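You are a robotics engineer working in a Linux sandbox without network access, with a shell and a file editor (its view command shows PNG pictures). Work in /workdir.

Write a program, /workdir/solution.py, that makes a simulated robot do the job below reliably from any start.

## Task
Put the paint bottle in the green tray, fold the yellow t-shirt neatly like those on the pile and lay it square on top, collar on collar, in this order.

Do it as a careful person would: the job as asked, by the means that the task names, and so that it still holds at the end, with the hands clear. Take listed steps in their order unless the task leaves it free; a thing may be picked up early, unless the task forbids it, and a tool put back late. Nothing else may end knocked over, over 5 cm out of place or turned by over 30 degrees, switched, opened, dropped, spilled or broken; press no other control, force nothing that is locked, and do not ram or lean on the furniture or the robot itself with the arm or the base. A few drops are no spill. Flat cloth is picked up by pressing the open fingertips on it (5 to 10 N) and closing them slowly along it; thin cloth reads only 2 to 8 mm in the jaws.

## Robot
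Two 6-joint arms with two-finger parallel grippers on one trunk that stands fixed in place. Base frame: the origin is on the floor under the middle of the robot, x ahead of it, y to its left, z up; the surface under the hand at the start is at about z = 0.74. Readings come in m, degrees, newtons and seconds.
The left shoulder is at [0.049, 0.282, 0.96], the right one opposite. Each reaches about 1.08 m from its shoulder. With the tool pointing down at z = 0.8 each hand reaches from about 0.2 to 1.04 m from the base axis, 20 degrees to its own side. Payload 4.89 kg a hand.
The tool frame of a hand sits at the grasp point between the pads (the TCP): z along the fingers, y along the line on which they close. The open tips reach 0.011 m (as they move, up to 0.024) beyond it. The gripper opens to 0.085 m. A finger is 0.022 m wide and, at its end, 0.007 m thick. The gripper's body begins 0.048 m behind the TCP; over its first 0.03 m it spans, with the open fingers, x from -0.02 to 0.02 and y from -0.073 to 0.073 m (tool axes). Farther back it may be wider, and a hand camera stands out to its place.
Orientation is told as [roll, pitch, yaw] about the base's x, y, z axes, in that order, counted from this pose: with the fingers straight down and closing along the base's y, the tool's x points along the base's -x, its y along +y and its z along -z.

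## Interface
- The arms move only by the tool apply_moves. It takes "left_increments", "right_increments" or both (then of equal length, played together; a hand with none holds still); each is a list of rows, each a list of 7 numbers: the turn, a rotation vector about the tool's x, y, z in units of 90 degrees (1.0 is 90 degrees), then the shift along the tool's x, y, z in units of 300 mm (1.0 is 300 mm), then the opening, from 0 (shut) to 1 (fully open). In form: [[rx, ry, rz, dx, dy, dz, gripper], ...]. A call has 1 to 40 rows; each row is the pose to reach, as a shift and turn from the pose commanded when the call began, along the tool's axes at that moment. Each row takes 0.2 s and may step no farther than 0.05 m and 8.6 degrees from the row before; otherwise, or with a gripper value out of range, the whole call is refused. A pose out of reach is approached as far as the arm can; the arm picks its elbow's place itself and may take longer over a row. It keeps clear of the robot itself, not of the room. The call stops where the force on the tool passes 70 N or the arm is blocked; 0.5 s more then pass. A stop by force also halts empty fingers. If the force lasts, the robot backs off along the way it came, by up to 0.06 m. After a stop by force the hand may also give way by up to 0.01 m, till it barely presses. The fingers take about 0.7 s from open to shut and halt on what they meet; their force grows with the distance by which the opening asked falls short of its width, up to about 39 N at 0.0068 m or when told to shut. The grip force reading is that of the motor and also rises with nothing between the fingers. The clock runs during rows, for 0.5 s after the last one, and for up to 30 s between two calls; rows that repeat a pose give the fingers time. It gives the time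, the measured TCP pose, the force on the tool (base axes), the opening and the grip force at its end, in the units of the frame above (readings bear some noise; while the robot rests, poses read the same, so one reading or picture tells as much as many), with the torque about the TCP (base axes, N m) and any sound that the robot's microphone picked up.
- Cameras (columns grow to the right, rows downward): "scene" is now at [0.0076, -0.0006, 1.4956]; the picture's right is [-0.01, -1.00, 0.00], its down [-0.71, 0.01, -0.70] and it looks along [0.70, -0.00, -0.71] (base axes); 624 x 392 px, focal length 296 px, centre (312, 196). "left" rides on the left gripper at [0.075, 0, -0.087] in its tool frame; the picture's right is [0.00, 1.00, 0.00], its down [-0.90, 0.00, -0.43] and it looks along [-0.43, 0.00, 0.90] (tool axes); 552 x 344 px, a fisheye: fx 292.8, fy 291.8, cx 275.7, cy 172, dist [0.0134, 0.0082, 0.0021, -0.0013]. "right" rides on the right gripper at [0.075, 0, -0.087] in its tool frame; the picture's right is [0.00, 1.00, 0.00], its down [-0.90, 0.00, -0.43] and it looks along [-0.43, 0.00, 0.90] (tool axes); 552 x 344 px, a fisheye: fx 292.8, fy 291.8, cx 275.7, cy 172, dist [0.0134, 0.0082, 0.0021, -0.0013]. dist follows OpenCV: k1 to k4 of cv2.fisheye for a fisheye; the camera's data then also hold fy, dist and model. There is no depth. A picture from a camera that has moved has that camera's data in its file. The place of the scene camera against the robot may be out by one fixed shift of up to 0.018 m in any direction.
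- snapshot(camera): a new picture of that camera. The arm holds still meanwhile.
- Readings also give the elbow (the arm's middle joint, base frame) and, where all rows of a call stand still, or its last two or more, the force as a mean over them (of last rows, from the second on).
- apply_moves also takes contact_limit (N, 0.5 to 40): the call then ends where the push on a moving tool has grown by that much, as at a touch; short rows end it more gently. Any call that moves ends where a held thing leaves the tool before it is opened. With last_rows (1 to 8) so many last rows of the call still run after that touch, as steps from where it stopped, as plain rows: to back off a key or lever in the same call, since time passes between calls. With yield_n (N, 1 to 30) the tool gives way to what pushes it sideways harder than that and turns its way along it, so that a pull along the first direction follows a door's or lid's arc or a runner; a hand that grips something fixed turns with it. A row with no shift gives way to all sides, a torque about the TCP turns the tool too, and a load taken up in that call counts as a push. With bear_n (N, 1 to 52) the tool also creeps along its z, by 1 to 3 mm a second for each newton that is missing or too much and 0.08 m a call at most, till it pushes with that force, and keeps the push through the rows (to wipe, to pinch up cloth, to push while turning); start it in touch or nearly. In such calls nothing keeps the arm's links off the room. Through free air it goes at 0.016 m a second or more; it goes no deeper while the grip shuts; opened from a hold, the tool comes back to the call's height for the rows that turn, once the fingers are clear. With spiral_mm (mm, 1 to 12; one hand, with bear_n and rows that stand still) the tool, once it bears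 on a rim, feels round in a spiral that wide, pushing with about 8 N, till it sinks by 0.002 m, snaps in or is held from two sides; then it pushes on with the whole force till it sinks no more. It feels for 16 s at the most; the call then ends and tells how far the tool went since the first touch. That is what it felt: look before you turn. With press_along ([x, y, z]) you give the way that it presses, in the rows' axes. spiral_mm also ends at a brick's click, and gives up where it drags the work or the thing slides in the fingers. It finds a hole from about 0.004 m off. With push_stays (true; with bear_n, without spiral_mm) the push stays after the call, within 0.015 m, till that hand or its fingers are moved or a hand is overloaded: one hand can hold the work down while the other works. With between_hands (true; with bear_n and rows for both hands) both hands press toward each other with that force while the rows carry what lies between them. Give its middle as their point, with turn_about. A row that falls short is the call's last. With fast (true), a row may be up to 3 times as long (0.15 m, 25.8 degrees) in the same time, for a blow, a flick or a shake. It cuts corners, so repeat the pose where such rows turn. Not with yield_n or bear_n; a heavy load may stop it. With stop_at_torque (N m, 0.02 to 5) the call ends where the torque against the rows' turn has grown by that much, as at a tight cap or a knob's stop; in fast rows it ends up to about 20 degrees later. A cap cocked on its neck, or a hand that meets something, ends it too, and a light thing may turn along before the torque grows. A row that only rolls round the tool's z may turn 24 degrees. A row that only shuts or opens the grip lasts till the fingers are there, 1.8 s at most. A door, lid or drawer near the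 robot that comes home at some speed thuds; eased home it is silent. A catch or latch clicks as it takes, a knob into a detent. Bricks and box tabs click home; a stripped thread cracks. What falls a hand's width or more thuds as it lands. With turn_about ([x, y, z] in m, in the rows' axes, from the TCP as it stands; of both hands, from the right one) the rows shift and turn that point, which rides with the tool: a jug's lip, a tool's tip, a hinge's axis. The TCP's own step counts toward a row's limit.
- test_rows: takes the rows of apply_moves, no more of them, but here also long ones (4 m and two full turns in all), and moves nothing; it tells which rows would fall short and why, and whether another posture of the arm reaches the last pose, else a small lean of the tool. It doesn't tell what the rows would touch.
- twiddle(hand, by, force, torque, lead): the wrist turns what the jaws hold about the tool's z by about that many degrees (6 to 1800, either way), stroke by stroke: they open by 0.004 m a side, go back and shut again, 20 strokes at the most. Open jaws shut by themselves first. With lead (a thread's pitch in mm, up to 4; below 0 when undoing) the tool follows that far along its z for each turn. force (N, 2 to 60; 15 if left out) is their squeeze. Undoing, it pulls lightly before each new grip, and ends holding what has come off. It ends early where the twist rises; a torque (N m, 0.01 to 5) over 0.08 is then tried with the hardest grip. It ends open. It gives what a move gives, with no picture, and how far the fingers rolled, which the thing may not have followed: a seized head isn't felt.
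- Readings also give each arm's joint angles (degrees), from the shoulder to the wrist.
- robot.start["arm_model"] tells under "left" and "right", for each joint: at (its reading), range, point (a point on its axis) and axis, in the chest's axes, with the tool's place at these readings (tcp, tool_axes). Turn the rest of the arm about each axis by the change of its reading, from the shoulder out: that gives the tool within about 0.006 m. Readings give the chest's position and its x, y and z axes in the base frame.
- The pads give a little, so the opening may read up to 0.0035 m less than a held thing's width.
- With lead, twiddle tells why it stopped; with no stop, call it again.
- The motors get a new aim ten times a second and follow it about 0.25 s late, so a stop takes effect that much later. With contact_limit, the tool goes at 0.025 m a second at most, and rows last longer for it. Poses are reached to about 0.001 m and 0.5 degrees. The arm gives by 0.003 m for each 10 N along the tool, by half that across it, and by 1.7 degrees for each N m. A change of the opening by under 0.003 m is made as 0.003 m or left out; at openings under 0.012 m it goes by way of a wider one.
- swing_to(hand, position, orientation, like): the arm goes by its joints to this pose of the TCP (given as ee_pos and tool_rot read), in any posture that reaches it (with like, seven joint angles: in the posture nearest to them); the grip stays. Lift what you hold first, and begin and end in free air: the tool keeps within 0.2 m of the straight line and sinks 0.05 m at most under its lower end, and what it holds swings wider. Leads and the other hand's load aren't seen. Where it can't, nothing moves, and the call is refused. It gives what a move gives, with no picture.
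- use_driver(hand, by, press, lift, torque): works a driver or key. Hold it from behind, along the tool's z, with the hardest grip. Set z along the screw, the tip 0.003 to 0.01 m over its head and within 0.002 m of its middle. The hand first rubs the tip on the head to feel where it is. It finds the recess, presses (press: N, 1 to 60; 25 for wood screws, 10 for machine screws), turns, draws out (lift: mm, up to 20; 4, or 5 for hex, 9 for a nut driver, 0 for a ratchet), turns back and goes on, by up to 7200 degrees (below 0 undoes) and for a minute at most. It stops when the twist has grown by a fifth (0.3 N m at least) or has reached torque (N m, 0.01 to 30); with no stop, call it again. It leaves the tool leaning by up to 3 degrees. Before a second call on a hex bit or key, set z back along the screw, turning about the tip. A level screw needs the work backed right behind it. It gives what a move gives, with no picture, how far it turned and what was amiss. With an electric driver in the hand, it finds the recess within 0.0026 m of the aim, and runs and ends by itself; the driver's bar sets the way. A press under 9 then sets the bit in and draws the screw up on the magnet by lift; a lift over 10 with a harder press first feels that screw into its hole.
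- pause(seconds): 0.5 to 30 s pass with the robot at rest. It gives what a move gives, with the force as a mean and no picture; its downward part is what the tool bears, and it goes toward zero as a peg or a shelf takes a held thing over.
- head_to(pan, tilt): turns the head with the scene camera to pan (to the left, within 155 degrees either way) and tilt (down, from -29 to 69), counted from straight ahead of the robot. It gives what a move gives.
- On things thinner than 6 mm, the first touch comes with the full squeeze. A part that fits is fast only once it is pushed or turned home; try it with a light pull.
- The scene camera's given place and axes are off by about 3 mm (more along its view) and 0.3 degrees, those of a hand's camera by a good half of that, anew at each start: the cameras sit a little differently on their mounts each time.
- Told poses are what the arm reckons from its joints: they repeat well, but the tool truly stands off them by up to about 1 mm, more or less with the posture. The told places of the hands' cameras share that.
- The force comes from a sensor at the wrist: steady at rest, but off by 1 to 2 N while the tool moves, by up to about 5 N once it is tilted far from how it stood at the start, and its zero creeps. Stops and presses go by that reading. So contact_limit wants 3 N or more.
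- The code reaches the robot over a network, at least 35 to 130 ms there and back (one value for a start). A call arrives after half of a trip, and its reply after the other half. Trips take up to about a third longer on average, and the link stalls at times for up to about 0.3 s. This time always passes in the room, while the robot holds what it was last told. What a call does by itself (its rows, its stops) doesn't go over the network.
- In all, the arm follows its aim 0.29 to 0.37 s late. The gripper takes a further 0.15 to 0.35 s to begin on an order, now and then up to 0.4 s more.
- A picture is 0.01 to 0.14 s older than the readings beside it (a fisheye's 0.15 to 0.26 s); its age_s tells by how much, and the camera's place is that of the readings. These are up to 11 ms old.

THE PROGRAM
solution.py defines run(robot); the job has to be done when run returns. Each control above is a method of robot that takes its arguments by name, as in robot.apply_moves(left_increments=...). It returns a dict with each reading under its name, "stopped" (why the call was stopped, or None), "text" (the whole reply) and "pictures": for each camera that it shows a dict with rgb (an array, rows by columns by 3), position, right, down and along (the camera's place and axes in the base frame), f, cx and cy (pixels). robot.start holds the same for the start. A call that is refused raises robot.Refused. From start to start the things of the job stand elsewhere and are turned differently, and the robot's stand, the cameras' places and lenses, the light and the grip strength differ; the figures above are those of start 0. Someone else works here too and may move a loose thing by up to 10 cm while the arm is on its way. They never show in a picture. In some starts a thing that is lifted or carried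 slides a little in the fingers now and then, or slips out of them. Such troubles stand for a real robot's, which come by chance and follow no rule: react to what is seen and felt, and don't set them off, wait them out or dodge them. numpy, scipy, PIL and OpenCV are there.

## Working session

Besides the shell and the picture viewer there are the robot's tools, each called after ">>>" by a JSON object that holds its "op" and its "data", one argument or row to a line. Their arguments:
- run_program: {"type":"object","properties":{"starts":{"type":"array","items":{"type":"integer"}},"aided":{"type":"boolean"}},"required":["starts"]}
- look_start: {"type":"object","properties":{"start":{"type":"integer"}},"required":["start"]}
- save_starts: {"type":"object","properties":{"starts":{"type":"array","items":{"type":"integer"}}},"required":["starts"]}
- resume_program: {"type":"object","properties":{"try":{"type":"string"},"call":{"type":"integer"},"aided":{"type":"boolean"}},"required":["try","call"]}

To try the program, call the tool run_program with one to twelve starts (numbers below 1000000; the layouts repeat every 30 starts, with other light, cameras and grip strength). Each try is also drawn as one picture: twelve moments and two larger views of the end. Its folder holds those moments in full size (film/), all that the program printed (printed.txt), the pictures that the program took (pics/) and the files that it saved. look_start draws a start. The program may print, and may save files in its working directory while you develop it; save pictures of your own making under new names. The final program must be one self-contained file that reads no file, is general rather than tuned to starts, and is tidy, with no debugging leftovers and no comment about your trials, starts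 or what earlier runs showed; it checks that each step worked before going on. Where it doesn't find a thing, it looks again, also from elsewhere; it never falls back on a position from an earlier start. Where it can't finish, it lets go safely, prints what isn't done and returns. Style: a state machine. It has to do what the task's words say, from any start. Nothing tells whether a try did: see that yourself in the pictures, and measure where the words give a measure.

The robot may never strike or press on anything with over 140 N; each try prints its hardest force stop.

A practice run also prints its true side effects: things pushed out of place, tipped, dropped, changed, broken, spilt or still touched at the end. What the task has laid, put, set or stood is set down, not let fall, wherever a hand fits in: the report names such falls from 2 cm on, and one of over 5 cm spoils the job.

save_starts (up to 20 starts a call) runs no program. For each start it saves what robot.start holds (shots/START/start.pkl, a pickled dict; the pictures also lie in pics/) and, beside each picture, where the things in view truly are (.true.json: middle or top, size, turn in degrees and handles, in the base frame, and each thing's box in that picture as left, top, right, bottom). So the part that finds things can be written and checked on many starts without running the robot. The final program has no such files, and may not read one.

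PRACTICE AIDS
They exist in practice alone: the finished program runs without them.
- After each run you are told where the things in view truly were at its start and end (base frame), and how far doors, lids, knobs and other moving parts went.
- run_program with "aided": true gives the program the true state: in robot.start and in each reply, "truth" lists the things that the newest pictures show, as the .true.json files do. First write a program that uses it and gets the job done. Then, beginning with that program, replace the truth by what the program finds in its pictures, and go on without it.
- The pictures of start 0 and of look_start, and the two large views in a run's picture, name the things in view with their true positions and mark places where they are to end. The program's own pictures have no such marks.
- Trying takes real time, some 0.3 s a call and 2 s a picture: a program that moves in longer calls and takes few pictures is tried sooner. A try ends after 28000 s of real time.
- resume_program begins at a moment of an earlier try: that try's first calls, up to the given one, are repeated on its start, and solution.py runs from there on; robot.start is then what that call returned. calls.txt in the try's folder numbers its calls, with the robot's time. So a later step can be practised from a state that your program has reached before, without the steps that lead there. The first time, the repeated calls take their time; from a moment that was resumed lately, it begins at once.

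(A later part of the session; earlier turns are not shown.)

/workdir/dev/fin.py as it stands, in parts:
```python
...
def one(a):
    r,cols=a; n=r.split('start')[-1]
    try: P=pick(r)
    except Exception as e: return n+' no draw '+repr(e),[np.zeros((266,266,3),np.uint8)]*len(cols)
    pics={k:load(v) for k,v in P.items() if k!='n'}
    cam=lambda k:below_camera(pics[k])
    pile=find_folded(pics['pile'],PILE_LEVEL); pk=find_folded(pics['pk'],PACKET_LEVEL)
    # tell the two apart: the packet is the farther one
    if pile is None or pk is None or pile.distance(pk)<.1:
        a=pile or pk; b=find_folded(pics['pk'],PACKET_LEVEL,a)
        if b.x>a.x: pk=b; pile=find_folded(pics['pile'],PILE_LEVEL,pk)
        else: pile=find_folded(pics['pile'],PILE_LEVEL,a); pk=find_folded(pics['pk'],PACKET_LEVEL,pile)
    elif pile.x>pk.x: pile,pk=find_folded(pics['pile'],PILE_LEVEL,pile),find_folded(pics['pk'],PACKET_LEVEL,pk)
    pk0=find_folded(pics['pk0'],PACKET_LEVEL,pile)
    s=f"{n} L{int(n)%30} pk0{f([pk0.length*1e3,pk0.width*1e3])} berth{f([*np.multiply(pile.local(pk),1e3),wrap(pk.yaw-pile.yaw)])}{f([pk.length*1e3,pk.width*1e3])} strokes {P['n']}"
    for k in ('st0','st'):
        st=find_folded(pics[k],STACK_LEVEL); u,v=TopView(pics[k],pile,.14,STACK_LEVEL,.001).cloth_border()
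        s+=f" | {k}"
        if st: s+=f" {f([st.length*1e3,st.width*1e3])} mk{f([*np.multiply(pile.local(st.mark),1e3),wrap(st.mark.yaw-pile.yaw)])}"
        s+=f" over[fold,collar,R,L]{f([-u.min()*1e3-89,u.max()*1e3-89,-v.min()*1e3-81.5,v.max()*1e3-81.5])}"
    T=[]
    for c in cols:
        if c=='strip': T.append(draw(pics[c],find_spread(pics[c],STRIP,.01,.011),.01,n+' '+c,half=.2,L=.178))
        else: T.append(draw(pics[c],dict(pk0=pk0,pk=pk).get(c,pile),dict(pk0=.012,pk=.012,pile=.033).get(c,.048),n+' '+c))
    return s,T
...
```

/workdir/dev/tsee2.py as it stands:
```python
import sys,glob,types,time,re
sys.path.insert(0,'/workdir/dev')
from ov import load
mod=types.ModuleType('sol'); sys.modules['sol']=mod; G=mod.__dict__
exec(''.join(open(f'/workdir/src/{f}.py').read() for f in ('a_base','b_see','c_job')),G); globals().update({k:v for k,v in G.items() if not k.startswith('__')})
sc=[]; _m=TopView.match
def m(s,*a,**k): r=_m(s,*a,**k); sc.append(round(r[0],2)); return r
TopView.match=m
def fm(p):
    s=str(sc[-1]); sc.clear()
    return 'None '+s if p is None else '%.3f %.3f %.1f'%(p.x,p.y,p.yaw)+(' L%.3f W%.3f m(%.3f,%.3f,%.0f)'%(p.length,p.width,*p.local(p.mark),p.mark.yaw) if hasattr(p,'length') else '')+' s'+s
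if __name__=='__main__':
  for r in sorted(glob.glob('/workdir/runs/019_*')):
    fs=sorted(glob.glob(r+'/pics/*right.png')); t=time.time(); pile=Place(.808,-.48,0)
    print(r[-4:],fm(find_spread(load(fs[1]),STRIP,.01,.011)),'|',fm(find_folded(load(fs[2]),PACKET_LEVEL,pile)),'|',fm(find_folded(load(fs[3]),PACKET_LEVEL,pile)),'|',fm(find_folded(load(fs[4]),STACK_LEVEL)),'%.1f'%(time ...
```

>>> {"op": "run_program", "data": {
  "starts": [3423,3530,3520,3521,3542,3476,3492,3451,3510,3543,3478,3485],
  "aided": false
}}

```text
start 3423: the program ran to its end; ended at 301 s after 113 calls; force stops 0; side effects: none; picture: runs/058_start3423/film.png
truly, at the start (base frame, m): paint bottle middle [0.737, -0.242, 0.79], turned -66.0 degrees; green tray inside top [0.759, 0.196, 0.744], turned -87.0 degrees; yellow t-shirt middle [0.849, -0.025, 0.742], its own corners (two of the hem, then the upper outer ends) [[0.667, 0.109, 0.742], [0.666, -0.16, 0.745], [0.936, -0.235, 0.743], [0.937, 0.184, 0.743]], the middle of its top edge [1.01, -0.025, 0.742], 100% lying open; green tray middle [0.759, 0.196, 0.75], turned -87.0 degrees; folded yellow t-shirt middle [0.824, -0.451, 0.77], turned -93.0 degrees; folded yellow t-shirt middle [0.82, -0.451, 0.75], turned -96.0 degrees
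truly, at the end (base frame, m): paint bottle middle [0.757, 0.198, 0.794], turned -36.0 degrees; green tray inside top [0.759, 0.196, 0.744], turned -87.0 degrees; yellow t-shirt middle [0.816, -0.452, 0.792], its own corners (two of the hem, then the upper outer ends) [[0.901, -0.434, 0.788], [0.881, -0.497, 0.79], [0.857, -0.409, 0.794], [0.854, -0.483, 0.788]], the middle of its top edge [0.903, -0.46, 0.784], 28% lying open; folded yellow t-shirt middle [0.823, -0.451, 0.77], turned -93.0 degrees; folded yellow t-shirt middle [0.82, -0.451, 0.75], turned -96.0 degrees; paint pot strip middle [0.81, 0.7, 0.748], turned -12.0 degrees; green tray middle [0.759, 0.196, 0.75], turned -87.0 degrees
Done.

start 3530: the program ran to its end; ended at 318 s after 123 calls; force stops 0; side effects: none; picture: runs/058_start3530/film.png
truly, at the start (base frame, m): paint bottle middle [0.846, -0.292, 0.79], turned -99.0 degrees; green tray inside top [0.798, 0.202, 0.744], turned -66.0 degrees; yellow t-shirt middle [0.849, -0.075, 0.742], its own corners (two of the hem, then the upper outer ends) [[0.666, 0.06, 0.742], [0.667, -0.209, 0.745], [0.936, -0.284, 0.743], [0.936, 0.134, 0.743]], the middle of its top edge [1.01, -0.075, 0.742], 100% lying open; green tray middle [0.798, 0.202, 0.75], turned -66.0 degrees; folded yellow t-shirt middle [0.825, -0.489, 0.77], turned -112.0 degrees; folded yellow t-shirt middle [0.822, -0.49, 0.75], turned -115.0 degrees
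truly, at the end (base frame, m): paint bottle middle [0.799, 0.205, 0.794], turned -66.0 degrees; green tray inside top [0.798, 0.202, 0.744], turned -66.0 degrees; yellow t-shirt middle [0.821, -0.485, 0.792], its own corners (two of the hem, then the upper outer ends) [[0.909, -0.485, 0.788], [0.883, -0.541, 0.79], [0.869, -0.451, 0.794], [0.853, -0.514, 0.794]], the middle of its top edge [0.902, -0.514, 0.786], 27% lying open; folded yellow t-shirt middle [0.824, -0.491, 0.77], turned -113.0 degrees; folded yellow t-shirt middle [0.821, -0.49, 0.75], turned -115.0 degrees; paint pot strip middle [0.81, 0.65, 0.748], turned -12.0 degrees
Done.

start 3520: the program ran to its end; ended at 300 s after 115 calls; force stops 0; side effects: none; picture: runs/058_start3520/film.png
truly, at the start (base frame, m): paint bottle middle [0.688, -0.32, 0.79], turned -109.0 degrees; green tray inside top [0.739, 0.147, 0.744], turned -95.0 degrees; yellow t-shirt middle [0.849, -0.125, 0.742], its own corners (two of the hem, then the upper outer ends) [[0.666, 0.01, 0.742], [0.667, -0.259, 0.745], [0.936, -0.334, 0.743], [0.936, 0.084, 0.743]], the middle of its top edge [1.01, -0.125, 0.742], 100% lying open; green tray middle [0.739, 0.147, 0.75], turned -95.0 degrees; folded yellow t-shirt middle [0.857, -0.515, 0.77], turned -113.0 degrees; folded yellow t-shirt middle [0.854, -0.515, 0.75], turned -115.0 degrees
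truly, at the end (base frame, m): paint bottle middle [0.74, 0.151, 0.794], turned -74.0 degrees; green tray inside top [0.739, 0.147, 0.744], turned -95.0 degrees; yellow t-shirt middle [0.853, -0.513, 0.792], its own corners (two of the hem, then the upper outer ends) [[0.951, -0.513, 0.79], [0.904, -0.578, 0.79], [0.908, -0.49, 0.795], [0.877, -0.558, 0.791]], the middle of its top edge [0.928, -0.552, 0.786], 27% lying open; paint pot strip middle [0.81, 0.6, 0.748], turned -12.0 degrees; folded yellow t-shirt middle [0.857, -0.515, 0.77], turned -113.0 degrees; folded yellow t-shirt middle [0.854, -0.515, 0.75], turned -115.0 degrees
Done.

start 3521: the program ran to its end; ended at 310 s after 117 calls; force stops 0; side effects: none; picture: runs/058_start3521/film.png
truly, at the start (base frame, m): paint bottle middle [0.7, -0.205, 0.79], turned -59.0 degrees; green tray inside top [0.706, 0.276, 0.744], turned -70.0 degrees; yellow t-shirt middle [0.799, 0.025, 0.742], its own corners (two of the hem, then the upper outer ends) [[0.617, 0.16, 0.742], [0.616, -0.11, 0.745], [0.886, -0.185, 0.743], [0.887, 0.234, 0.743]], the middle of its top edge [0.96, 0.025, 0.742], 100% lying open; green tray middle [0.706, 0.276, 0.75], turned -70.0 degrees; folded yellow t-shirt middle [0.737, -0.387, 0.77], turned -92.0 degrees; folded yellow t-shirt middle [0.733, -0.387, 0.75], turned -94.0 degrees
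truly, at the end (base frame, m): paint bottle middle [0.707, 0.279, 0.794], turned -26.0 degrees; green tray inside top [0.706, 0.276, 0.744], turned -70.0 degrees; yellow t-shirt middle [0.728, -0.385, 0.791], its own corners (two of the hem, then the upper outer ends) [[0.818, -0.333, 0.79], [0.796, -0.427, 0.789], [0.767, -0.342, 0.794], [0.743, -0.438, 0.789]], the middle of its top edge [0.818, -0.386, 0.784], 29% lying open; folded yellow t-shirt middle [0.737, -0.387, 0.77], turned -92.0 degrees; folded yellow t-shirt middle [0.733, -0.387, 0.75], turned -94.0 degrees; green tray middle [0.706, 0.276, 0.75], turned -70.0 degrees; paint pot strip middle [0.76, 0.75, 0.748], turned -12.0 degrees; long wall middle [0.633, -0.83, 0.762], turned 90.0 degrees; long wall middle [0.685, -0.83, 0.762], turned -90.0 degrees
Done.

start 3542: the program ran to its end; ended at 315 s after 114 calls; force stops 0; side effects: none; picture: runs/058_start3542/film.png
truly, at the start (base frame, m): paint bottle middle [0.867, -0.293, 0.79], turned -91.0 degrees; green tray inside top [0.799, 0.205, 0.744], turned -95.0 degrees; yellow t-shirt middle [0.849, -0.075, 0.742], its own corners (two of the hem, then the upper outer ends) [[0.666, 0.059, 0.742], [0.666, -0.21, 0.745], [0.936, -0.285, 0.743], [0.937, 0.134, 0.743]], the middle of its top edge [1.01, -0.075, 0.742], 100% lying open; green tray middle [0.799, 0.205, 0.75], turned -95.0 degrees
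truly, at the end (base frame, m): paint bottle middle [0.798, 0.211, 0.794], turned -58.0 degrees; green tray inside top [0.799, 0.205, 0.744], turned -95.0 degrees; yellow t-shirt middle [0.771, -0.475, 0.791], its own corners (two of the hem, then the upper outer ends) [[0.857, -0.426, 0.79], [0.844, -0.503, 0.79], [0.817, -0.432, 0.795], [0.801, -0.504, 0.79]], the middle of its top edge [0.858, -0.485, 0.784], 28% lying open; folded yellow t-shirt middle [0.781, -0.474, 0.77], turned -86.0 degrees; folded yellow t-shirt middle [0.779, -0.471, 0.75], turned -89.0 degrees; paint pot strip middle [0.81, 0.65, 0.748], turned -12.0 degrees
Done.

start 3476: the program ran to its end; ended at 287 s after 108 calls; force stops 0; side effects: none; picture: runs/058_start3476/film.png
truly, at the start (base frame, m): paint bottle middle [0.755, -0.222, 0.79], turned -65.0 degrees; green tray inside top [0.683, 0.19, 0.744], turned -84.0 degrees; yellow t-shirt middle [0.799, -0.025, 0.742], its own corners (two of the hem, then the upper outer ends) [[0.617, 0.11, 0.742], [0.616, -0.16, 0.745], [0.886, -0.235, 0.743], [0.887, 0.184, 0.743]], the middle of its top edge [0.96, -0.025, 0.742], 100% lying open; green tray middle [0.683, 0.19, 0.75], turned -84.0 degrees; folded yellow t-shirt middle [0.761, -0.448, 0.77], turned -96.0 degrees; folded yellow t-shirt middle [0.757, -0.45, 0.75], turned -98.0 degrees
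truly, at the end (base frame, m): paint bottle middle [0.682, 0.191, 0.794], turned -33.0 degrees; green tray inside top [0.683, 0.19, 0.744], turned -84.0 degrees; yellow t-shirt middle [0.749, -0.445, 0.791], its own corners (two of the hem, then the upper outer ends) [[0.84, -0.412, 0.789], [0.818, -0.496, 0.789], [0.79, -0.4, 0.797], [0.771, -0.488, 0.79]], the middle of its top edge [0.838, -0.459, 0.785], 28% lying open; folded yellow t-shirt middle [0.761, -0.448, 0.77], turned -96.0 degrees; folded yellow t-shirt middle [0.757, -0.45, 0.75], turned -98.0 degrees; paint pot strip middle [0.76, 0.7, 0.748], turned -12.0 degrees; green tray middle [0.683, 0.19, 0.75], turned -84.0 degrees
Done.

start 3492: the program ran to its end; ended at 301 s after 117 calls; force stops 0; side effects: none; picture: runs/058_start3492/film.png
truly, at the start (base frame, m): paint bottle middle [0.766, -0.253, 0.79], turned -69.0 degrees; green tray inside top [0.707, 0.143, 0.744], turned -82.0 degrees; yellow t-shirt middle [0.799, -0.075, 0.742], its own corners (two of the hem, then the upper outer ends) [[0.616, 0.06, 0.742], [0.617, -0.209, 0.745], [0.886, -0.284, 0.743], [0.886, 0.134, 0.743]], the middle of its top edge [0.96, -0.075, 0.742], 100% lying open; green tray middle [0.707, 0.143, 0.75], turned -82.0 degrees; folded yellow t-shirt middle [0.767, -0.445, 0.77], turned -122.0 degrees; folded yellow t-shirt middle [0.765, -0.44, 0.75], turned -125.0 degrees
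truly, at the end (base frame, m): paint bottle middle [0.707, 0.139, 0.794], turned -40.0 degrees; green tray inside top [0.707, 0.143, 0.744], turned -82.0 degrees; yellow t-shirt middle [0.764, -0.44, 0.792], its own corners (two of the hem, then the upper outer ends) [[0.848, -0.461, 0.788], [0.811, -0.523, 0.79], [0.816, -0.415, 0.799], [0.789, -0.476, 0.794]], the middle of its top edge [0.838, -0.478, 0.786], 27% lying open; folded yellow t-shirt middle [0.767, -0.445, 0.77], turned -122.0 degrees; folded yellow t-shirt middle [0.765, -0.44, 0.75], turned -125.0 degrees; paint pot strip middle [0.76, 0.65, 0.748], turned -12.0 degrees
Done.

start 3451: the program ran to its end; ended at 293 s after 110 calls; force stops 0; side effects: none; picture: runs/058_start3451/film.png
truly, at the start (base frame, m): paint bottle middle [0.717, -0.269, 0.79], turned -60.0 degrees; green tray inside top [0.71, 0.182, 0.744], turned -100.0 degrees; yellow t-shirt middle [0.799, -0.075, 0.742], its own corners (two of the hem, then the upper outer ends) [[0.616, 0.06, 0.742], [0.617, -0.209, 0.745], [0.886, -0.284, 0.743], [0.886, 0.134, 0.743]], the middle of its top edge [0.96, -0.075, 0.742], 100% lying open; green tray middle [0.71, 0.182, 0.75], turned -100.0 degrees; folded yellow t-shirt middle [0.722, -0.497, 0.77], turned -94.0 degrees; folded yellow t-shirt middle [0.719, -0.498, 0.75], turned -97.0 degrees
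truly, at the end (base frame, m): paint bottle middle [0.709, 0.182, 0.794], turned -28.0 degrees; green tray inside top [0.71, 0.182, 0.744], turned -100.0 degrees; yellow t-shirt middle [0.713, -0.494, 0.791], its own corners (two of the hem, then the upper outer ends) [[0.798, -0.482, 0.789], [0.791, -0.538, 0.789], [0.75, -0.446, 0.794], [0.747, -0.549, 0.793]], the middle of its top edge [0.799, -0.498, 0.788], 27% lying open; folded yellow t-shirt middle [0.722, -0.497, 0.77], turned -94.0 degrees; folded yellow t-shirt middle [0.719, -0.498, 0.75], turned -97.0 degrees; paint pot strip middle [0.76, 0.65, 0.748], turned -12.0 degrees; green tray middle [0.71, 0.182, 0.75], turned -100.0 degrees
Done.

start 3510: the program ran to its end; ended at 288 s after 107 calls; force stops 0; side effects: none; picture: runs/058_start3510/film.png
truly, at the start (base frame, m): paint bottle middle [0.759, -0.298, 0.79], turned -88.0 degrees; green tray inside top [0.759, 0.193, 0.744], turned -81.0 degrees; yellow t-shirt middle [0.799, -0.075, 0.742], its own corners (two of the hem, then the upper outer ends) [[0.616, 0.06, 0.742], [0.617, -0.209, 0.745], [0.886, -0.284, 0.743], [0.886, 0.134, 0.743]], the middle of its top edge [0.96, -0.075, 0.742], 100% lying open; green tray middle [0.759, 0.193, 0.75], turned -81.0 degrees
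truly, at the end (base frame, m): paint bottle middle [0.759, 0.193, 0.794], turned -54.0 degrees; green tray inside top [0.759, 0.193, 0.744], turned -81.0 degrees; yellow t-shirt middle [0.776, -0.475, 0.792], its own corners (two of the hem, then the upper outer ends) [[0.852, -0.408, 0.791], [0.854, -0.473, 0.79], [0.796, -0.42, 0.796], [0.817, -0.472, 0.785]], the middle of its top edge [0.854, -0.444, 0.787], 26% lying open; folded yellow t-shirt middle [0.785, -0.473, 0.77], turned -68.0 degrees; folded yellow t-shirt middle [0.78, -0.466, 0.75], turned -71.0 degrees; paint pot strip middle [0.76, 0.65, 0.748], turned -12.0 degrees
Done.

start 3543: the program ran to its end; ended at 295 s after 105 calls; force stops 0; side effects: none; picture: runs/058_start3543/film.png
truly, at the start (base frame, m): paint bottle middle [0.737, -0.242, 0.79], turned -66.0 degrees; green tray inside top [0.759, 0.196, 0.744], turned -87.0 degrees; yellow t-shirt middle [0.849, -0.025, 0.742], its own corners (two of the hem, then the upper outer ends) [[0.667, 0.109, 0.742], [0.666, -0.16, 0.745], [0.936, -0.235, 0.743], [0.937, 0.184, 0.743]], the middle of its top edge [1.01, -0.025, 0.742], 100% lying open; green tray middle [0.759, 0.196, 0.75], turned -87.0 degrees; folded yellow t-shirt middle [0.824, -0.451, 0.77], turned -93.0 degrees; folded yellow t-shirt middle [0.82, -0.451, 0.75], turned -96.0 degrees
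truly, at the end (base frame, m): paint bottle middle [0.759, 0.198, 0.794], turned -36.0 degrees; green tray inside top [0.759, 0.196, 0.744], turned -87.0 degrees; yellow t-shirt middle [0.817, -0.447, 0.791], its own corners (two of the hem, then the upper outer ends) [[0.901, -0.428, 0.791], [0.892, -0.481, 0.79], [0.852, -0.4, 0.796], [0.846, -0.501, 0.79]], the middle of its top edge [0.906, -0.448, 0.789], 27% lying open; folded yellow t-shirt middle [0.823, -0.451, 0.77], turned -93.0 degrees; folded yellow t-shirt middle [0.82, -0.451, 0.75], turned -96.0 degrees; paint pot strip middle [0.81, 0.7, 0.748], turned -12.0 degrees; green tray middle [0.759, 0.196, 0.75], turned -87.0 degrees
Done.

start 3478: the program ran to its end; ended at 280 s after 107 calls; force stops 0; side effects: none; picture: runs/058_start3478/film.png
truly, at the start (base frame, m): paint bottle middle [0.641, -0.298, 0.79], turned -82.0 degrees; green tray inside top [0.734, 0.217, 0.744], turned -92.0 degrees; yellow t-shirt middle [0.799, -0.075, 0.742], its own corners (two of the hem, then the upper outer ends) [[0.616, 0.06, 0.742], [0.616, -0.21, 0.745], [0.886, -0.285, 0.743], [0.887, 0.134, 0.743]], the middle of its top edge [0.96, -0.075, 0.742], 100% lying open; folded yellow t-shirt middle [0.819, -0.44, 0.77], turned -66.0 degrees; folded yellow t-shirt middle [0.814, -0.433, 0.75], turned -68.0 degrees; green tray middle [0.734, 0.217, 0.75], turned -92.0 degrees
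truly, at the end (base frame, m): paint bottle middle [0.733, 0.221, 0.794], turned -45.0 degrees; green tray inside top [0.734, 0.217, 0.744], turned -92.0 degrees; yellow t-shirt middle [0.812, -0.442, 0.792], its own corners (two of the hem, then the upper outer ends) [[0.869, -0.369, 0.788], [0.889, -0.449, 0.79], [0.825, -0.382, 0.795], [0.853, -0.449, 0.786]], the middle of its top edge [0.896, -0.41, 0.782], 29% lying open; paint pot strip middle [0.76, 0.65, 0.748], turned -12.0 degrees; folded yellow t-shirt middle [0.819, -0.44, 0.77], turned -66.0 degrees; folded yellow t-shirt middle [0.814, -0.433, 0.75], turned -68.0 degrees; green tray middle [0.734, 0.217, 0.75], turned -92.0 degrees
Done.

start 3485: the program ran to its end; ended at 309 s after 115 calls; force stops 0; side effects: none; picture: runs/058_start3485/film.png
truly, at the start (base frame, m): paint bottle middle [0.809, -0.27, 0.79], turned -75.0 degrees; green tray inside top [0.81, 0.201, 0.744], turned -117.0 degrees; yellow t-shirt middle [0.899, -0.075, 0.742], its own corners (two of the hem, then the upper outer ends) [[0.716, 0.059, 0.742], [0.716, -0.21, 0.745], [0.986, -0.285, 0.743], [0.987, 0.134, 0.743]], the middle of its top edge [1.06, -0.075, 0.742], 100% lying open; green tray middle [0.81, 0.201, 0.75], turned -117.0 degrees
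truly, at the end (base frame, m): paint bottle middle [0.812, 0.202, 0.794], turned -45.0 degrees; green tray inside top [0.81, 0.201, 0.744], turned -117.0 degrees; yellow t-shirt middle [0.813, -0.493, 0.792], its own corners (two of the hem, then the upper outer ends) [[0.899, -0.467, 0.787], [0.885, -0.522, 0.79], [0.845, -0.439, 0.794], [0.846, -0.544, 0.791]], the middle of its top edge [0.901, -0.484, 0.785], 27% lying open; folded yellow t-shirt middle [0.822, -0.495, 0.77], turned -90.0 degrees; folded yellow t-shirt middle [0.818, -0.494, 0.75], turned -93.0 degrees; paint pot strip middle [0.86, 0.65, 0.748], turned -12.0 degrees
Done.
```

```bash
cd /workdir; python3 dev/fin.py 058 st 2>&1 | sed 's/pk0([0-9,]*) berth([-0-9,]*)([0-9,]*) //; s/over\[fold,collar,R,L\]/o/g' | cut -c1-150
```

```text
3423 L3 strokes 2 | st0 (190,164) mk(-21,2,-4) o(5,10,8,-6) | st (191,167) mk(-23,3,0) o(5,9,8,-4)
3451 L1 strokes 1 | st0 (186,158) mk(-28,4,2) o(4,4,-4,0) | st (182,157) mk(-30,4,3) o(3,3,-6,0)
3476 L26 strokes 1 | st0 (190,164) mk(-25,-1,2) o(7,5,4,-2) | st (188,165) mk(-25,-1,2) o(8,3,4,-2)
3478 L28 strokes 1 | st0 (193,166) mk(-21,-1,3) o(6,9,0,2) | st (190,166) mk(-21,-2,5) o(4,8,0,2)
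3485 L5 strokes 2 | st0 (185,161) mk(-26,10,7) o(4,6,-6,4) | st (182,160) mk(-26,4,3) o(1,4,0,-2)
3492 L12 strokes 1 | st0 (187,161) mk(-25,5,2) o(3,6,-4,2) | st (183,161) mk(-25,3,3) o(3,7,-4,2)
3510 L0 strokes 1 | st0 (181,155) mk(-31,4,2) o(3,2,-2,-6) | st (181,155) mk(-30,4,1) o(3,2,-2,-6)
3520 L10 strokes 2 | st0 (184,170) mk(-24,-2,-5) o(0,8,12,-4) | st (184,164) mk(-22,3,-1) o(-1,8,4,-4)
3521 L11 strokes 2 | st0 (191,169) mk(-22,2,7) o(3,10,-2,8) | st (189,171) mk(-22,4,4) o(4,8,0,8)
3530 L20 strokes 3 | st0 (186,161) mk(-24,8,7) o(2,10,-8,6) | st (186,160) mk(-23,4,2) o(0,10,-6,4)
3542 L2 strokes 2 | st0 (183,170) mk(-28,-11,-3) o(11,4,14,-6) | st (182,168) mk(-26,-2,1) o(6,4,0,4)
3543 L3 strokes 1 | st0 (187,159) mk(-22,6,3) o(1,10,-6,4) | st (186,158) mk(-23,5,2) o(1,10,-6,4)
```

View /workdir/pics/o.png

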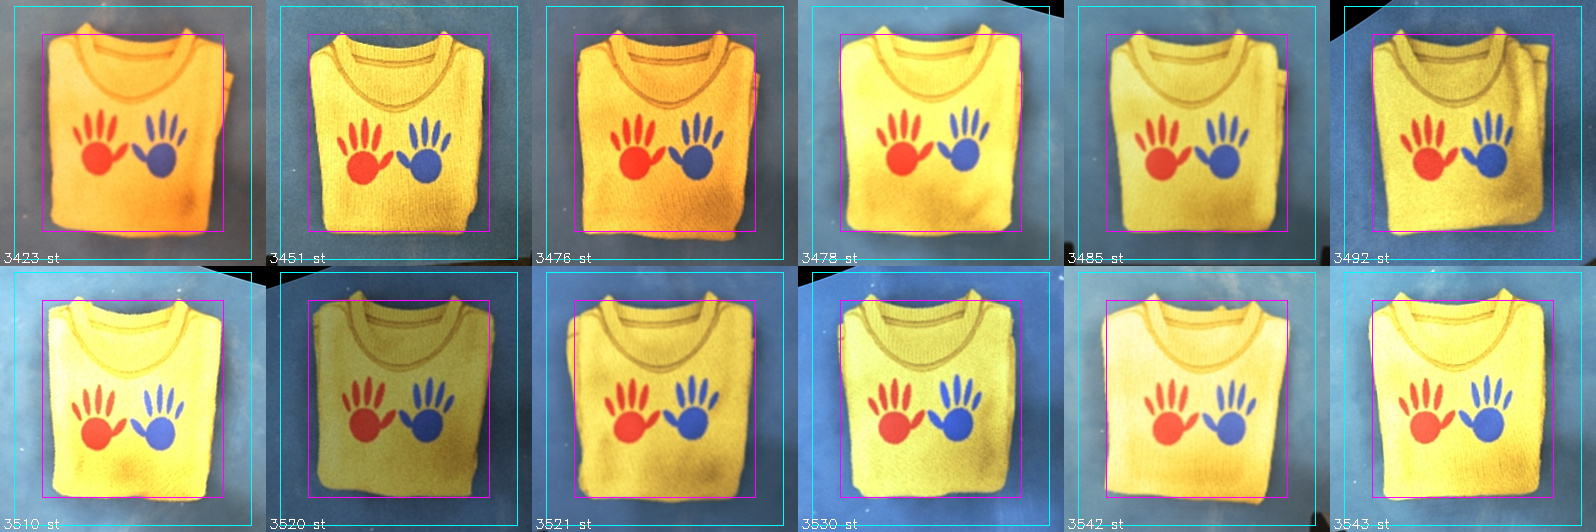

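```bash
cd /workdir && cmp solution.py dev/final_053.py
```

```text
(no output)
```

>>> {"op": "run_program", "data": {
  "starts": [3577,3579,3585,3586,3587,3588,3589,3591,3592,3594,3595,3597],
  "aided": false
}}

```text
start 3577: the program ran to its end; ended at 302 s after 114 calls; force stops 0; side effects: none; picture: runs/059_start3577/film.png
truly, at the start (base frame, m): paint bottle middle [0.629, -0.188, 0.79], turned -81.0 degrees; green tray inside top [0.684, 0.273, 0.744], turned -89.0 degrees; yellow t-shirt middle [0.799, 0.025, 0.742], its own corners (two of the hem, then the upper outer ends) [[0.617, 0.16, 0.742], [0.616, -0.11, 0.745], [0.886, -0.185, 0.743], [0.887, 0.234, 0.743]], the middle of its top edge [0.96, 0.025, 0.742], 100% lying open; green tray middle [0.684, 0.273, 0.75], turned -89.0 degrees; folded yellow t-shirt middle [0.725, -0.348, 0.77], turned -84.0 degrees; folded yellow t-shirt middle [0.723, -0.343, 0.75], turned -87.0 degrees
truly, at the end (base frame, m): paint bottle middle [0.685, 0.276, 0.794], turned -50.0 degrees; green tray inside top [0.684, 0.273, 0.744], turned -89.0 degrees; yellow t-shirt middle [0.72, -0.346, 0.792], its own corners (two of the hem, then the upper outer ends) [[0.796, -0.312, 0.789], [0.791, -0.37, 0.791], [0.765, -0.311, 0.794], [0.773, -0.372, 0.792]], the middle of its top edge [0.806, -0.344, 0.783], 28% lying open; folded yellow t-shirt middle [0.725, -0.348, 0.77], turned -84.0 degrees; folded yellow t-shirt middle [0.723, -0.343, 0.75], turned -87.0 degrees; green tray middle [0.684, 0.273, 0.75], turned -89.0 degrees; paint pot strip middle [0.76, 0.75, 0.748], turned -12.0 degrees; long wall middle [0.633, -0.83, 0.762], turned 90.0 degrees; long wall middle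 [0.685, -0.83, 0.762], turned -90.0 degrees
Done.

start 3579: the program ran to its end; ended at 282 s after 105 calls; force stops 0; side effects: none; picture: runs/059_start3579/film.png
truly, at the start (base frame, m): paint bottle middle [0.742, -0.162, 0.79], turned -79.0 degrees; green tray inside top [0.726, 0.25, 0.744], turned -88.0 degrees; yellow t-shirt middle [0.849, 0.025, 0.742], its own corners (two of the hem, then the upper outer ends) [[0.667, 0.159, 0.742], [0.666, -0.11, 0.745], [0.936, -0.185, 0.743], [0.937, 0.234, 0.743]], the middle of its top edge [1.01, 0.025, 0.742], 100% lying open; folded yellow t-shirt middle [0.814, -0.375, 0.77], turned -100.0 degrees; folded yellow t-shirt middle [0.811, -0.379, 0.75], turned -103.0 degrees; green tray middle [0.726, 0.25, 0.75], turned -88.0 degrees
truly, at the end (base frame, m): paint bottle middle [0.727, 0.25, 0.794], turned -51.0 degrees; green tray inside top [0.726, 0.25, 0.744], turned -88.0 degrees; yellow t-shirt middle [0.806, -0.374, 0.791], its own corners (two of the hem, then the upper outer ends) [[0.888, -0.376, 0.789], [0.877, -0.414, 0.79], [0.851, -0.335, 0.796], [0.839, -0.417, 0.79]], the middle of its top edge [0.892, -0.392, 0.789], 27% lying open; folded yellow t-shirt middle [0.814, -0.375, 0.77], turned -100.0 degrees; folded yellow t-shirt middle [0.811, -0.379, 0.75], turned -103.0 degrees; green tray middle [0.726, 0.25, 0.75], turned -88.0 degrees; long wall middle [0.683, -0.83, 0.762], turned 90.0 degrees; paint pot strip middle [0.81, 0.75, 0.748], turned -12.0 degrees; long wall middle [0.735, -0.83, 0.762], turned -90.0 degrees
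Done.

start 3585: the program ran to its end; ended at 325 s after 125 calls; force stops 0; side effects: none; picture: runs/059_start3585/film.png
truly, at the start (base frame, m): paint bottle middle [0.689, -0.305, 0.79], turned -73.0 degrees; green tray inside top [0.672, 0.115, 0.744], turned -91.0 degrees; yellow t-shirt middle [0.798, -0.125, 0.742], its own corners (two of the hem, then the upper outer ends) [[0.616, 0.01, 0.742], [0.616, -0.26, 0.745], [0.886, -0.335, 0.743], [0.886, 0.084, 0.743]], the middle of its top edge [0.959, -0.125, 0.742], 100% lying open; green tray middle [0.672, 0.115, 0.75], turned -91.0 degrees; folded yellow t-shirt middle [0.75, -0.482, 0.77], turned -120.0 degrees; folded yellow t-shirt middle [0.747, -0.478, 0.75], turned -123.0 degrees
truly, at the end (base frame, m): paint bottle middle [0.674, 0.113, 0.794], turned -40.0 degrees; green tray inside top [0.672, 0.115, 0.744], turned -91.0 degrees; yellow t-shirt middle [0.742, -0.481, 0.792], its own corners (two of the hem, then the upper outer ends) [[0.821, -0.505, 0.788], [0.794, -0.538, 0.789], [0.795, -0.47, 0.796], [0.753, -0.528, 0.789]], the middle of its top edge [0.818, -0.523, 0.783], 27% lying open; folded yellow t-shirt middle [0.75, -0.482, 0.77], turned -120.0 degrees; folded yellow t-shirt middle [0.747, -0.478, 0.75], turned -123.0 degrees; paint pot strip middle [0.76, 0.6, 0.748], turned -12.0 degrees
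Done.

start 3586: the program ran to its end; ended at 319 s after 120 calls; force stops 0; side effects: none; picture: runs/059_start3586/film.png
truly, at the start (base frame, m): paint bottle middle [0.693, -0.184, 0.79], turned -54.0 degrees; green tray inside top [0.878, 0.316, 0.744], turned -89.0 degrees; yellow t-shirt middle [0.849, 0.025, 0.742], its own corners (two of the hem, then the upper outer ends) [[0.667, 0.159, 0.742], [0.666, -0.11, 0.745], [0.936, -0.185, 0.743], [0.937, 0.234, 0.743]], the middle of its top edge [1.01, 0.025, 0.742], 100% lying open; folded yellow t-shirt middle [0.865, -0.351, 0.77], turned -82.0 degrees; folded yellow t-shirt middle [0.863, -0.344, 0.75], turned -85.0 degrees; green tray middle [0.878, 0.316, 0.75], turned -89.0 degrees
truly, at the end (base frame, m): paint bottle middle [0.877, 0.318, 0.794], turned -17.0 degrees; green tray inside top [0.878, 0.316, 0.744], turned -89.0 degrees; yellow t-shirt middle [0.858, -0.35, 0.791], its own corners (two of the hem, then the upper outer ends) [[0.944, -0.289, 0.789], [0.944, -0.382, 0.79], [0.883, -0.29, 0.797], [0.885, -0.409, 0.79]], the middle of its top edge [0.941, -0.332, 0.788], 27% lying open; folded yellow t-shirt middle [0.868, -0.354, 0.77], turned -84.0 degrees; folded yellow t-shirt middle [0.866, -0.348, 0.75], turned -87.0 degrees; long wall middle [0.683, -0.83, 0.762], turned 90.0 degrees; paint pot strip middle [0.81, 0.75, 0.748], turned -12.0 degrees; long wall middle [0.735, -0.83, 0.762], turned -90.0 degrees
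Done.

start 3587: the program ran to its end; ended at 310 s after 117 calls; force stops 0; side effects: none; picture: runs/059_start3587/film.png
truly, at the start (base frame, m): paint bottle middle [0.807, -0.247, 0.79], turned -58.0 degrees; green tray inside top [0.744, 0.256, 0.744], turned -94.0 degrees; yellow t-shirt middle [0.799, -0.025, 0.742], its own corners (two of the hem, then the upper outer ends) [[0.617, 0.11, 0.742], [0.616, -0.16, 0.745], [0.886, -0.235, 0.743], [0.887, 0.184, 0.743]], the middle of its top edge [0.96, -0.025, 0.742], 100% lying open; green tray middle [0.744, 0.256, 0.75], turned -94.0 degrees; folded yellow t-shirt middle [0.736, -0.447, 0.77], turned -101.0 degrees; folded yellow t-shirt middle [0.733, -0.451, 0.75], turned -103.0 degrees
truly, at the end (base frame, m): paint bottle middle [0.743, 0.257, 0.794], turned -25.0 degrees; green tray inside top [0.744, 0.256, 0.744], turned -94.0 degrees; yellow t-shirt middle [0.733, -0.447, 0.791], its own corners (two of the hem, then the upper outer ends) [[0.811, -0.448, 0.789], [0.794, -0.509, 0.788], [0.784, -0.411, 0.794], [0.771, -0.5, 0.79]], the middle of its top edge [0.819, -0.466, 0.783], 28% lying open; folded yellow t-shirt middle [0.736, -0.447, 0.77], turned -101.0 degrees; folded yellow t-shirt middle [0.733, -0.451, 0.75], turned -103.0 degrees; paint pot strip middle [0.76, 0.7, 0.748], turned -12.0 degrees; green tray middle [0.744, 0.256, 0.75], turned -94.0 degrees
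Done.

start 3588: the program ran to its end; ended at 321 s after 121 calls; force stops 0; side effects: none; picture: runs/059_start3588/film.png
truly, at the start (base frame, m): paint bottle middle [0.862, -0.237, 0.79], turned -92.0 degrees; green tray inside top [0.861, 0.215, 0.744], turned -109.0 degrees; yellow t-shirt middle [0.899, -0.075, 0.742], its own corners (two of the hem, then the upper outer ends) [[0.716, 0.059, 0.742], [0.716, -0.21, 0.745], [0.986, -0.285, 0.743], [0.987, 0.134, 0.743]], the middle of its top edge [1.06, -0.075, 0.742], 100% lying open; folded yellow t-shirt middle [0.844, -0.45, 0.77], turned -109.0 degrees; folded yellow t-shirt middle [0.841, -0.452, 0.75], turned -111.0 degrees; green tray middle [0.861, 0.215, 0.75], turned -109.0 degrees
truly, at the end (base frame, m): paint bottle middle [0.862, 0.221, 0.794], turned -64.0 degrees; green tray inside top [0.861, 0.215, 0.744], turned -109.0 degrees; yellow t-shirt middle [0.838, -0.447, 0.792], its own corners (two of the hem, then the upper outer ends) [[0.927, -0.452, 0.789], [0.908, -0.495, 0.79], [0.877, -0.413, 0.794], [0.856, -0.493, 0.789]], the middle of its top edge [0.919, -0.472, 0.791], 26% lying open; folded yellow t-shirt middle [0.844, -0.451, 0.77], turned -109.0 degrees; folded yellow t-shirt middle [0.841, -0.453, 0.75], turned -112.0 degrees; paint pot strip middle [0.86, 0.65, 0.748], turned -12.0 degrees
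Done.

start 3589: the program ran to its end; ended at 406 s after 154 calls; force stops 0; side effects: none; picture: runs/059_start3589/film.png
truly, at the start (base frame, m): paint bottle middle [0.752, -0.14, 0.79], turned -110.0 degrees; green tray inside top [0.688, 0.299, 0.744], turned -108.0 degrees; yellow t-shirt middle [0.799, 0.075, 0.742], its own corners (two of the hem, then the upper outer ends) [[0.616, 0.21, 0.742], [0.617, -0.059, 0.745], [0.886, -0.134, 0.743], [0.886, 0.284, 0.743]], the middle of its top edge [0.96, 0.075, 0.742], 100% lying open; green tray middle [0.688, 0.299, 0.75], turned -108.0 degrees; folded yellow t-shirt middle [0.758, -0.31, 0.77], turned -96.0 degrees; folded yellow t-shirt middle [0.755, -0.312, 0.75], turned -98.0 degrees
truly, at the end (base frame, m): paint bottle middle [0.685, 0.3, 0.794], turned -89.0 degrees; green tray inside top [0.688, 0.299, 0.744], turned -108.0 degrees; yellow t-shirt middle [0.753, -0.305, 0.791], its own corners (two of the hem, then the upper outer ends) [[0.831, -0.288, 0.79], [0.827, -0.336, 0.79], [0.802, -0.283, 0.794], [0.791, -0.342, 0.79]], the middle of its top edge [0.841, -0.307, 0.786], 28% lying open; green tray middle [0.688, 0.299, 0.75], turned -108.0 degrees; folded yellow t-shirt middle [0.758, -0.31, 0.77], turned -96.0 degrees; long wall middle [0.633, -0.78, 0.762], turned 90.0 degrees; folded yellow t-shirt middle [0.755, -0.312, 0.75], turned -98.0 degrees; long wall middle [0.685, -0.78, 0.762], turned -90.0 degrees; end wall middle [0.733, -0.805, 0.762], turned -90.0 degrees; paint pot strip middle [0.76, 0.8, 0.748], turned -12.0 degrees; end wall middle [0.78, -0.805, 0.762], turned -90.0 degrees
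Trying again: stopped in row 2 (right hand): the held thing left the tool; the commanded pose is now the measured one
Trying again: stopped in row 2 (right hand): the held thing left the tool; the commanded pose is now the measured one
Done.

start 3591: the program ran to its end; ended at 334 s after 120 calls; force stops 0; side effects: none; picture: runs/059_start3591/film.png
truly, at the start (base frame, m): paint bottle middle [0.713, -0.317, 0.79], turned -129.0 degrees; green tray inside top [0.779, 0.145, 0.744], turned -103.0 degrees; yellow t-shirt middle [0.848, -0.125, 0.742], its own corners (two of the hem, then the upper outer ends) [[0.666, 0.009, 0.742], [0.666, -0.26, 0.745], [0.936, -0.335, 0.743], [0.936, 0.084, 0.743]], the middle of its top edge [1.009, -0.125, 0.742], 100% lying open; green tray middle [0.779, 0.145, 0.75], turned -103.0 degrees; folded yellow t-shirt middle [0.824, -0.549, 0.77], turned -63.0 degrees; folded yellow t-shirt middle [0.819, -0.544, 0.75], turned -65.0 degrees
truly, at the end (base frame, m): paint bottle middle [0.779, 0.149, 0.794], turned -96.0 degrees; green tray inside top [0.779, 0.145, 0.744], turned -103.0 degrees; yellow t-shirt middle [0.818, -0.547, 0.791], its own corners (two of the hem, then the upper outer ends) [[0.875, -0.497, 0.79], [0.901, -0.538, 0.79], [0.85, -0.501, 0.794], [0.874, -0.559, 0.79]], the middle of its top edge [0.893, -0.503, 0.787], 28% lying open; folded yellow t-shirt middle [0.824, -0.55, 0.77], turned -63.0 degrees; folded yellow t-shirt middle [0.819, -0.544, 0.75], turned -65.0 degrees; paint pot strip middle [0.81, 0.6, 0.748], turned -12.0 degrees
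Done.

start 3592: the program ran to its end; ended at 292 s after 109 calls; force stops 0; side effects: none; picture: runs/059_start3592/film.png
truly, at the start (base frame, m): paint bottle middle [0.701, -0.248, 0.79], turned -67.0 degrees; green tray inside top [0.719, 0.261, 0.744], turned -68.0 degrees; yellow t-shirt middle [0.799, -0.025, 0.742], its own corners (two of the hem, then the upper outer ends) [[0.617, 0.11, 0.742], [0.616, -0.16, 0.745], [0.886, -0.235, 0.743], [0.887, 0.184, 0.743]], the middle of its top edge [0.96, -0.025, 0.742], 100% lying open; green tray middle [0.719, 0.261, 0.75], turned -68.0 degrees; folded yellow t-shirt middle [0.767, -0.439, 0.77], turned -73.0 degrees; folded yellow t-shirt middle [0.763, -0.431, 0.75], turned -76.0 degrees
truly, at the end (base frame, m): paint bottle middle [0.72, 0.264, 0.794], turned -33.0 degrees; green tray inside top [0.719, 0.261, 0.744], turned -68.0 degrees; yellow t-shirt middle [0.758, -0.441, 0.792], its own corners (two of the hem, then the upper outer ends) [[0.827, -0.38, 0.788], [0.837, -0.457, 0.791], [0.78, -0.386, 0.795], [0.799, -0.449, 0.786]], the middle of its top edge [0.843, -0.421, 0.783], 28% lying open; folded yellow t-shirt middle [0.767, -0.439, 0.77], turned -73.0 degrees; folded yellow t-shirt middle [0.763, -0.431, 0.75], turned -76.0 degrees; paint pot strip middle [0.76, 0.7, 0.748], turned -12.0 degrees; green tray middle [0.719, 0.261, 0.75], turned -68.0 degrees
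Done.

start 3594: the program ran to its end; ended at 332 s after 123 calls; force stops 0; side effects: none; picture: runs/059_start3594/film.png
truly, at the start (base frame, m): paint bottle middle [0.673, -0.325, 0.79], turned -59.0 degrees; green tray inside top [0.766, 0.169, 0.744], turned -64.0 degrees; yellow t-shirt middle [0.799, -0.125, 0.742], its own corners (two of the hem, then the upper outer ends) [[0.616, 0.01, 0.742], [0.617, -0.259, 0.745], [0.886, -0.334, 0.743], [0.886, 0.084, 0.743]], the middle of its top edge [0.96, -0.125, 0.742], 100% lying open; green tray middle [0.766, 0.169, 0.75], turned -64.0 degrees; folded yellow t-shirt middle [0.81, -0.517, 0.77], turned -94.0 degrees; folded yellow t-shirt middle [0.806, -0.518, 0.75], turned -97.0 degrees
truly, at the end (base frame, m): paint bottle middle [0.769, 0.17, 0.794], turned -20.0 degrees; green tray inside top [0.766, 0.169, 0.744], turned -64.0 degrees; yellow t-shirt middle [0.803, -0.52, 0.791], its own corners (two of the hem, then the upper outer ends) [[0.891, -0.51, 0.788], [0.876, -0.57, 0.79], [0.842, -0.479, 0.794], [0.824, -0.577, 0.79]], the middle of its top edge [0.891, -0.517, 0.79], 27% lying open; paint pot strip middle [0.76, 0.6, 0.748], turned -12.0 degrees; folded yellow t-shirt middle [0.809, -0.524, 0.77], turned -99.0 degrees; folded yellow t-shirt middle [0.806, -0.527, 0.75], turned -101.0 degrees
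Done.

start 3595: the program ran to its end; ended at 297 s after 114 calls; force stops 0; side effects: none; picture: runs/059_start3595/film.png
truly, at the start (base frame, m): paint bottle middle [0.647, -0.166, 0.79], turned -68.0 degrees; green tray inside top [0.706, 0.28, 0.744], turned -77.0 degrees; yellow t-shirt middle [0.799, 0.025, 0.742], its own corners (two of the hem, then the upper outer ends) [[0.617, 0.16, 0.742], [0.616, -0.11, 0.745], [0.886, -0.185, 0.743], [0.887, 0.234, 0.743]], the middle of its top edge [0.96, 0.025, 0.742], 100% lying open; green tray middle [0.706, 0.28, 0.75], turned -77.0 degrees; folded yellow t-shirt middle [0.788, -0.341, 0.77], turned -94.0 degrees; folded yellow t-shirt middle [0.784, -0.342, 0.75], turned -97.0 degrees
truly, at the end (base frame, m): paint bottle middle [0.707, 0.283, 0.794], turned -40.0 degrees; green tray inside top [0.706, 0.28, 0.744], turned -77.0 degrees; yellow t-shirt middle [0.785, -0.341, 0.791], its own corners (two of the hem, then the upper outer ends) [[0.876, -0.32, 0.792], [0.863, -0.374, 0.79], [0.824, -0.305, 0.795], [0.822, -0.387, 0.79]], the middle of its top edge [0.867, -0.349, 0.79], 27% lying open; folded yellow t-shirt middle [0.794, -0.341, 0.77], turned -93.0 degrees; green tray middle [0.706, 0.28, 0.75], turned -77.0 degrees; folded yellow t-shirt middle [0.789, -0.342, 0.75], turned -96.0 degrees; paint pot strip middle [0.76, 0.75, 0.748], turned -12.0 degrees; long wall middle [0.633, -0.83, 0.762], turned 90.0 degrees; long wall middle [0.685, -0.83, 0.762], turned -90.0 degrees
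Done.

start 3597: the program ran to its end; ended at 321 s after 130 calls; force stops 0; side effects: none; picture: runs/059_start3597/film.png
truly, at the start (base frame, m): paint bottle middle [0.785, -0.308, 0.79], turned -72.0 degrees; green tray inside top [0.744, 0.088, 0.744], turned -75.0 degrees; yellow t-shirt middle [0.849, -0.125, 0.742], its own corners (two of the hem, then the upper outer ends) [[0.666, 0.01, 0.742], [0.667, -0.259, 0.745], [0.936, -0.334, 0.743], [0.936, 0.084, 0.743]], the middle of its top edge [1.01, -0.125, 0.742], 100% lying open; green tray middle [0.744, 0.088, 0.75], turned -75.0 degrees; folded yellow t-shirt middle [0.894, -0.488, 0.77], turned -94.0 degrees; folded yellow t-shirt middle [0.891, -0.489, 0.75], turned -97.0 degrees
truly, at the end (base frame, m): paint bottle middle [0.745, 0.09, 0.794], turned -43.0 degrees; green tray inside top [0.744, 0.088, 0.744], turned -75.0 degrees; yellow t-shirt middle [0.888, -0.483, 0.791], its own corners (two of the hem, then the upper outer ends) [[0.975, -0.456, 0.79], [0.964, -0.519, 0.791], [0.926, -0.442, 0.794], [0.924, -0.499, 0.789]], the middle of its top edge [0.973, -0.49, 0.787], 27% lying open; paint pot strip middle [0.81, 0.6, 0.748], turned -12.0 degrees; folded yellow t-shirt middle [0.909, -0.492, 0.77], turned -98.0 degrees; folded yellow t-shirt middle [0.898, -0.494, 0.75], turned -100.0 degrees
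Done.
```

```bash
cd /workdir && cmp solution.py dev/final_053.py && echo same; python3 dev/fin.py 059 st 2>&1 | sed 's/pk0([0-9,]*) //; s/over\[fold,collar,R,L\]/o/g' | cut -c1-160; grep -n -i "stop\|left the" runs/059_start3589/calls.txt | head; sed -n 1,45p runs/059_start3589/calls.txt | awk '{printf "%s:%s:%s ", $1,$2,substr($4,1,5)}'
```

```text
same
3577 L7 berth(224,5,2)(182,173) strokes 2 | st0 (186,180) mk(-23,1,0) o(3,5,6,10) | st (185,175) mk(-23,-1,0) o(1,8,8,4)
3579 L9 berth(225,2,1)(181,158) strokes 1 | st0 (188,166) mk(-27,-3,2) o(5,6,4,0) | st (185,165) mk(-27,0,1) o(3,6,2,0)
3585 L15 berth(225,3,1)(179,153) strokes 3 | st0 (187,168) mk(-27,0,-4) o(5,9,14,-6) | st (186,162) mk(-23,-1,0) o(0,8,6,-6)
3586 L16 berth(207,0,1)(177,160) strokes 2 | st0 (187,171) mk(-32,12,8) o(7,4,-2,10) | st (183,170) mk(-27,5,3) o(0,6,4,2)
3587 L17 berth(224,1,2)(183,159) strokes 2 | st0 (188,167) mk(-24,0,-4) o(3,10,10,-6) | st (186,170) mk(-23,-1,0) o(1,9,8,-2)
3588 L18 berth(223,3,2)(177,149) strokes 2 | st0 (184,157) mk(-30,11,3) o(6,2,-8,2) | st (181,156) mk(-26,3,2) o(2,6,-6,0)
3589 L19 berth(224,2,1)(176,169) strokes 4 | st0 (189,176) mk(-27,6,6) o(6,9,-4,16) | st (187,169) mk(-26,4,4) o(4,9,0,6)
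3591 L21 berth(224,5,2)(180,166) strokes 3 | st0 (189,172) mk(-25,10,8) o(2,10,-6,18) | st (187,168) mk(-23,6,3) o(1,10,-2,6)
3592 L22 berth(225,5,2)(186,157) strokes 1 | st0 (190,165) mk(-27,2,1) o(7,6,0,2) | st (189,165) mk(-27,1,1) o(5,6,0,2)
3594 L24 berth(223,2,0)(180,152) strokes 3 | st0 (186,167) mk(-26,14,10) o(2,10,-6,12) | st (184,163) mk(-25,3,3) o(-2,8,4,-4)
3595 L25 berth(225,1,2)(177,160) strokes 2 | st0 (182,172) mk(-34,2,1) o(6,0,6,2) | st (183,173) mk(-26,-1,2) o(-2,6,6,4)
3597 L27 berth(208,3,0)(178,153) strokes 4 | st0 (190,169) mk(-26,11,12) o(7,9,-8,14) | st (188,166) mk(-26,5,4) o(1,9,-2,4)
1:7.3:apply 2:8.4:pause 3:8.5:snaps 4:17.5:apply 5:18.6:pause 6:18.7:snaps 7:26.6:apply 8:27.7:pause 9:27.8:snaps 10:30.5:apply 11:31.6:pause 12:31.6:snaps 13:37.0:apply 14:38.7:apply 15:40.1:apply 16:42.0:apply 17:43.4:apply 18:51.7:apply 19:52.8:pause 20:52.9:snaps 21:60.9:apply 22:61.9:pause 23:62.0:snaps 24:64.5:apply 25:65.6:pause 26:65.7:snaps 27:71.0:apply 28:72.7:apply 29:74.1:apply 30:76.0:apply 31:77.4:apply 32:85.8:apply 33:86.8:pause 34:86.9:snaps 35:94.8:apply 36:96.0:pause 37:96.0:snaps 38:98.6:apply 39:99.6:pause 40:99.7:snaps 41:105.0:apply 42:106.5:apply 43:107.8:apply 44:108.8:apply 45:112.5:apply 
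```

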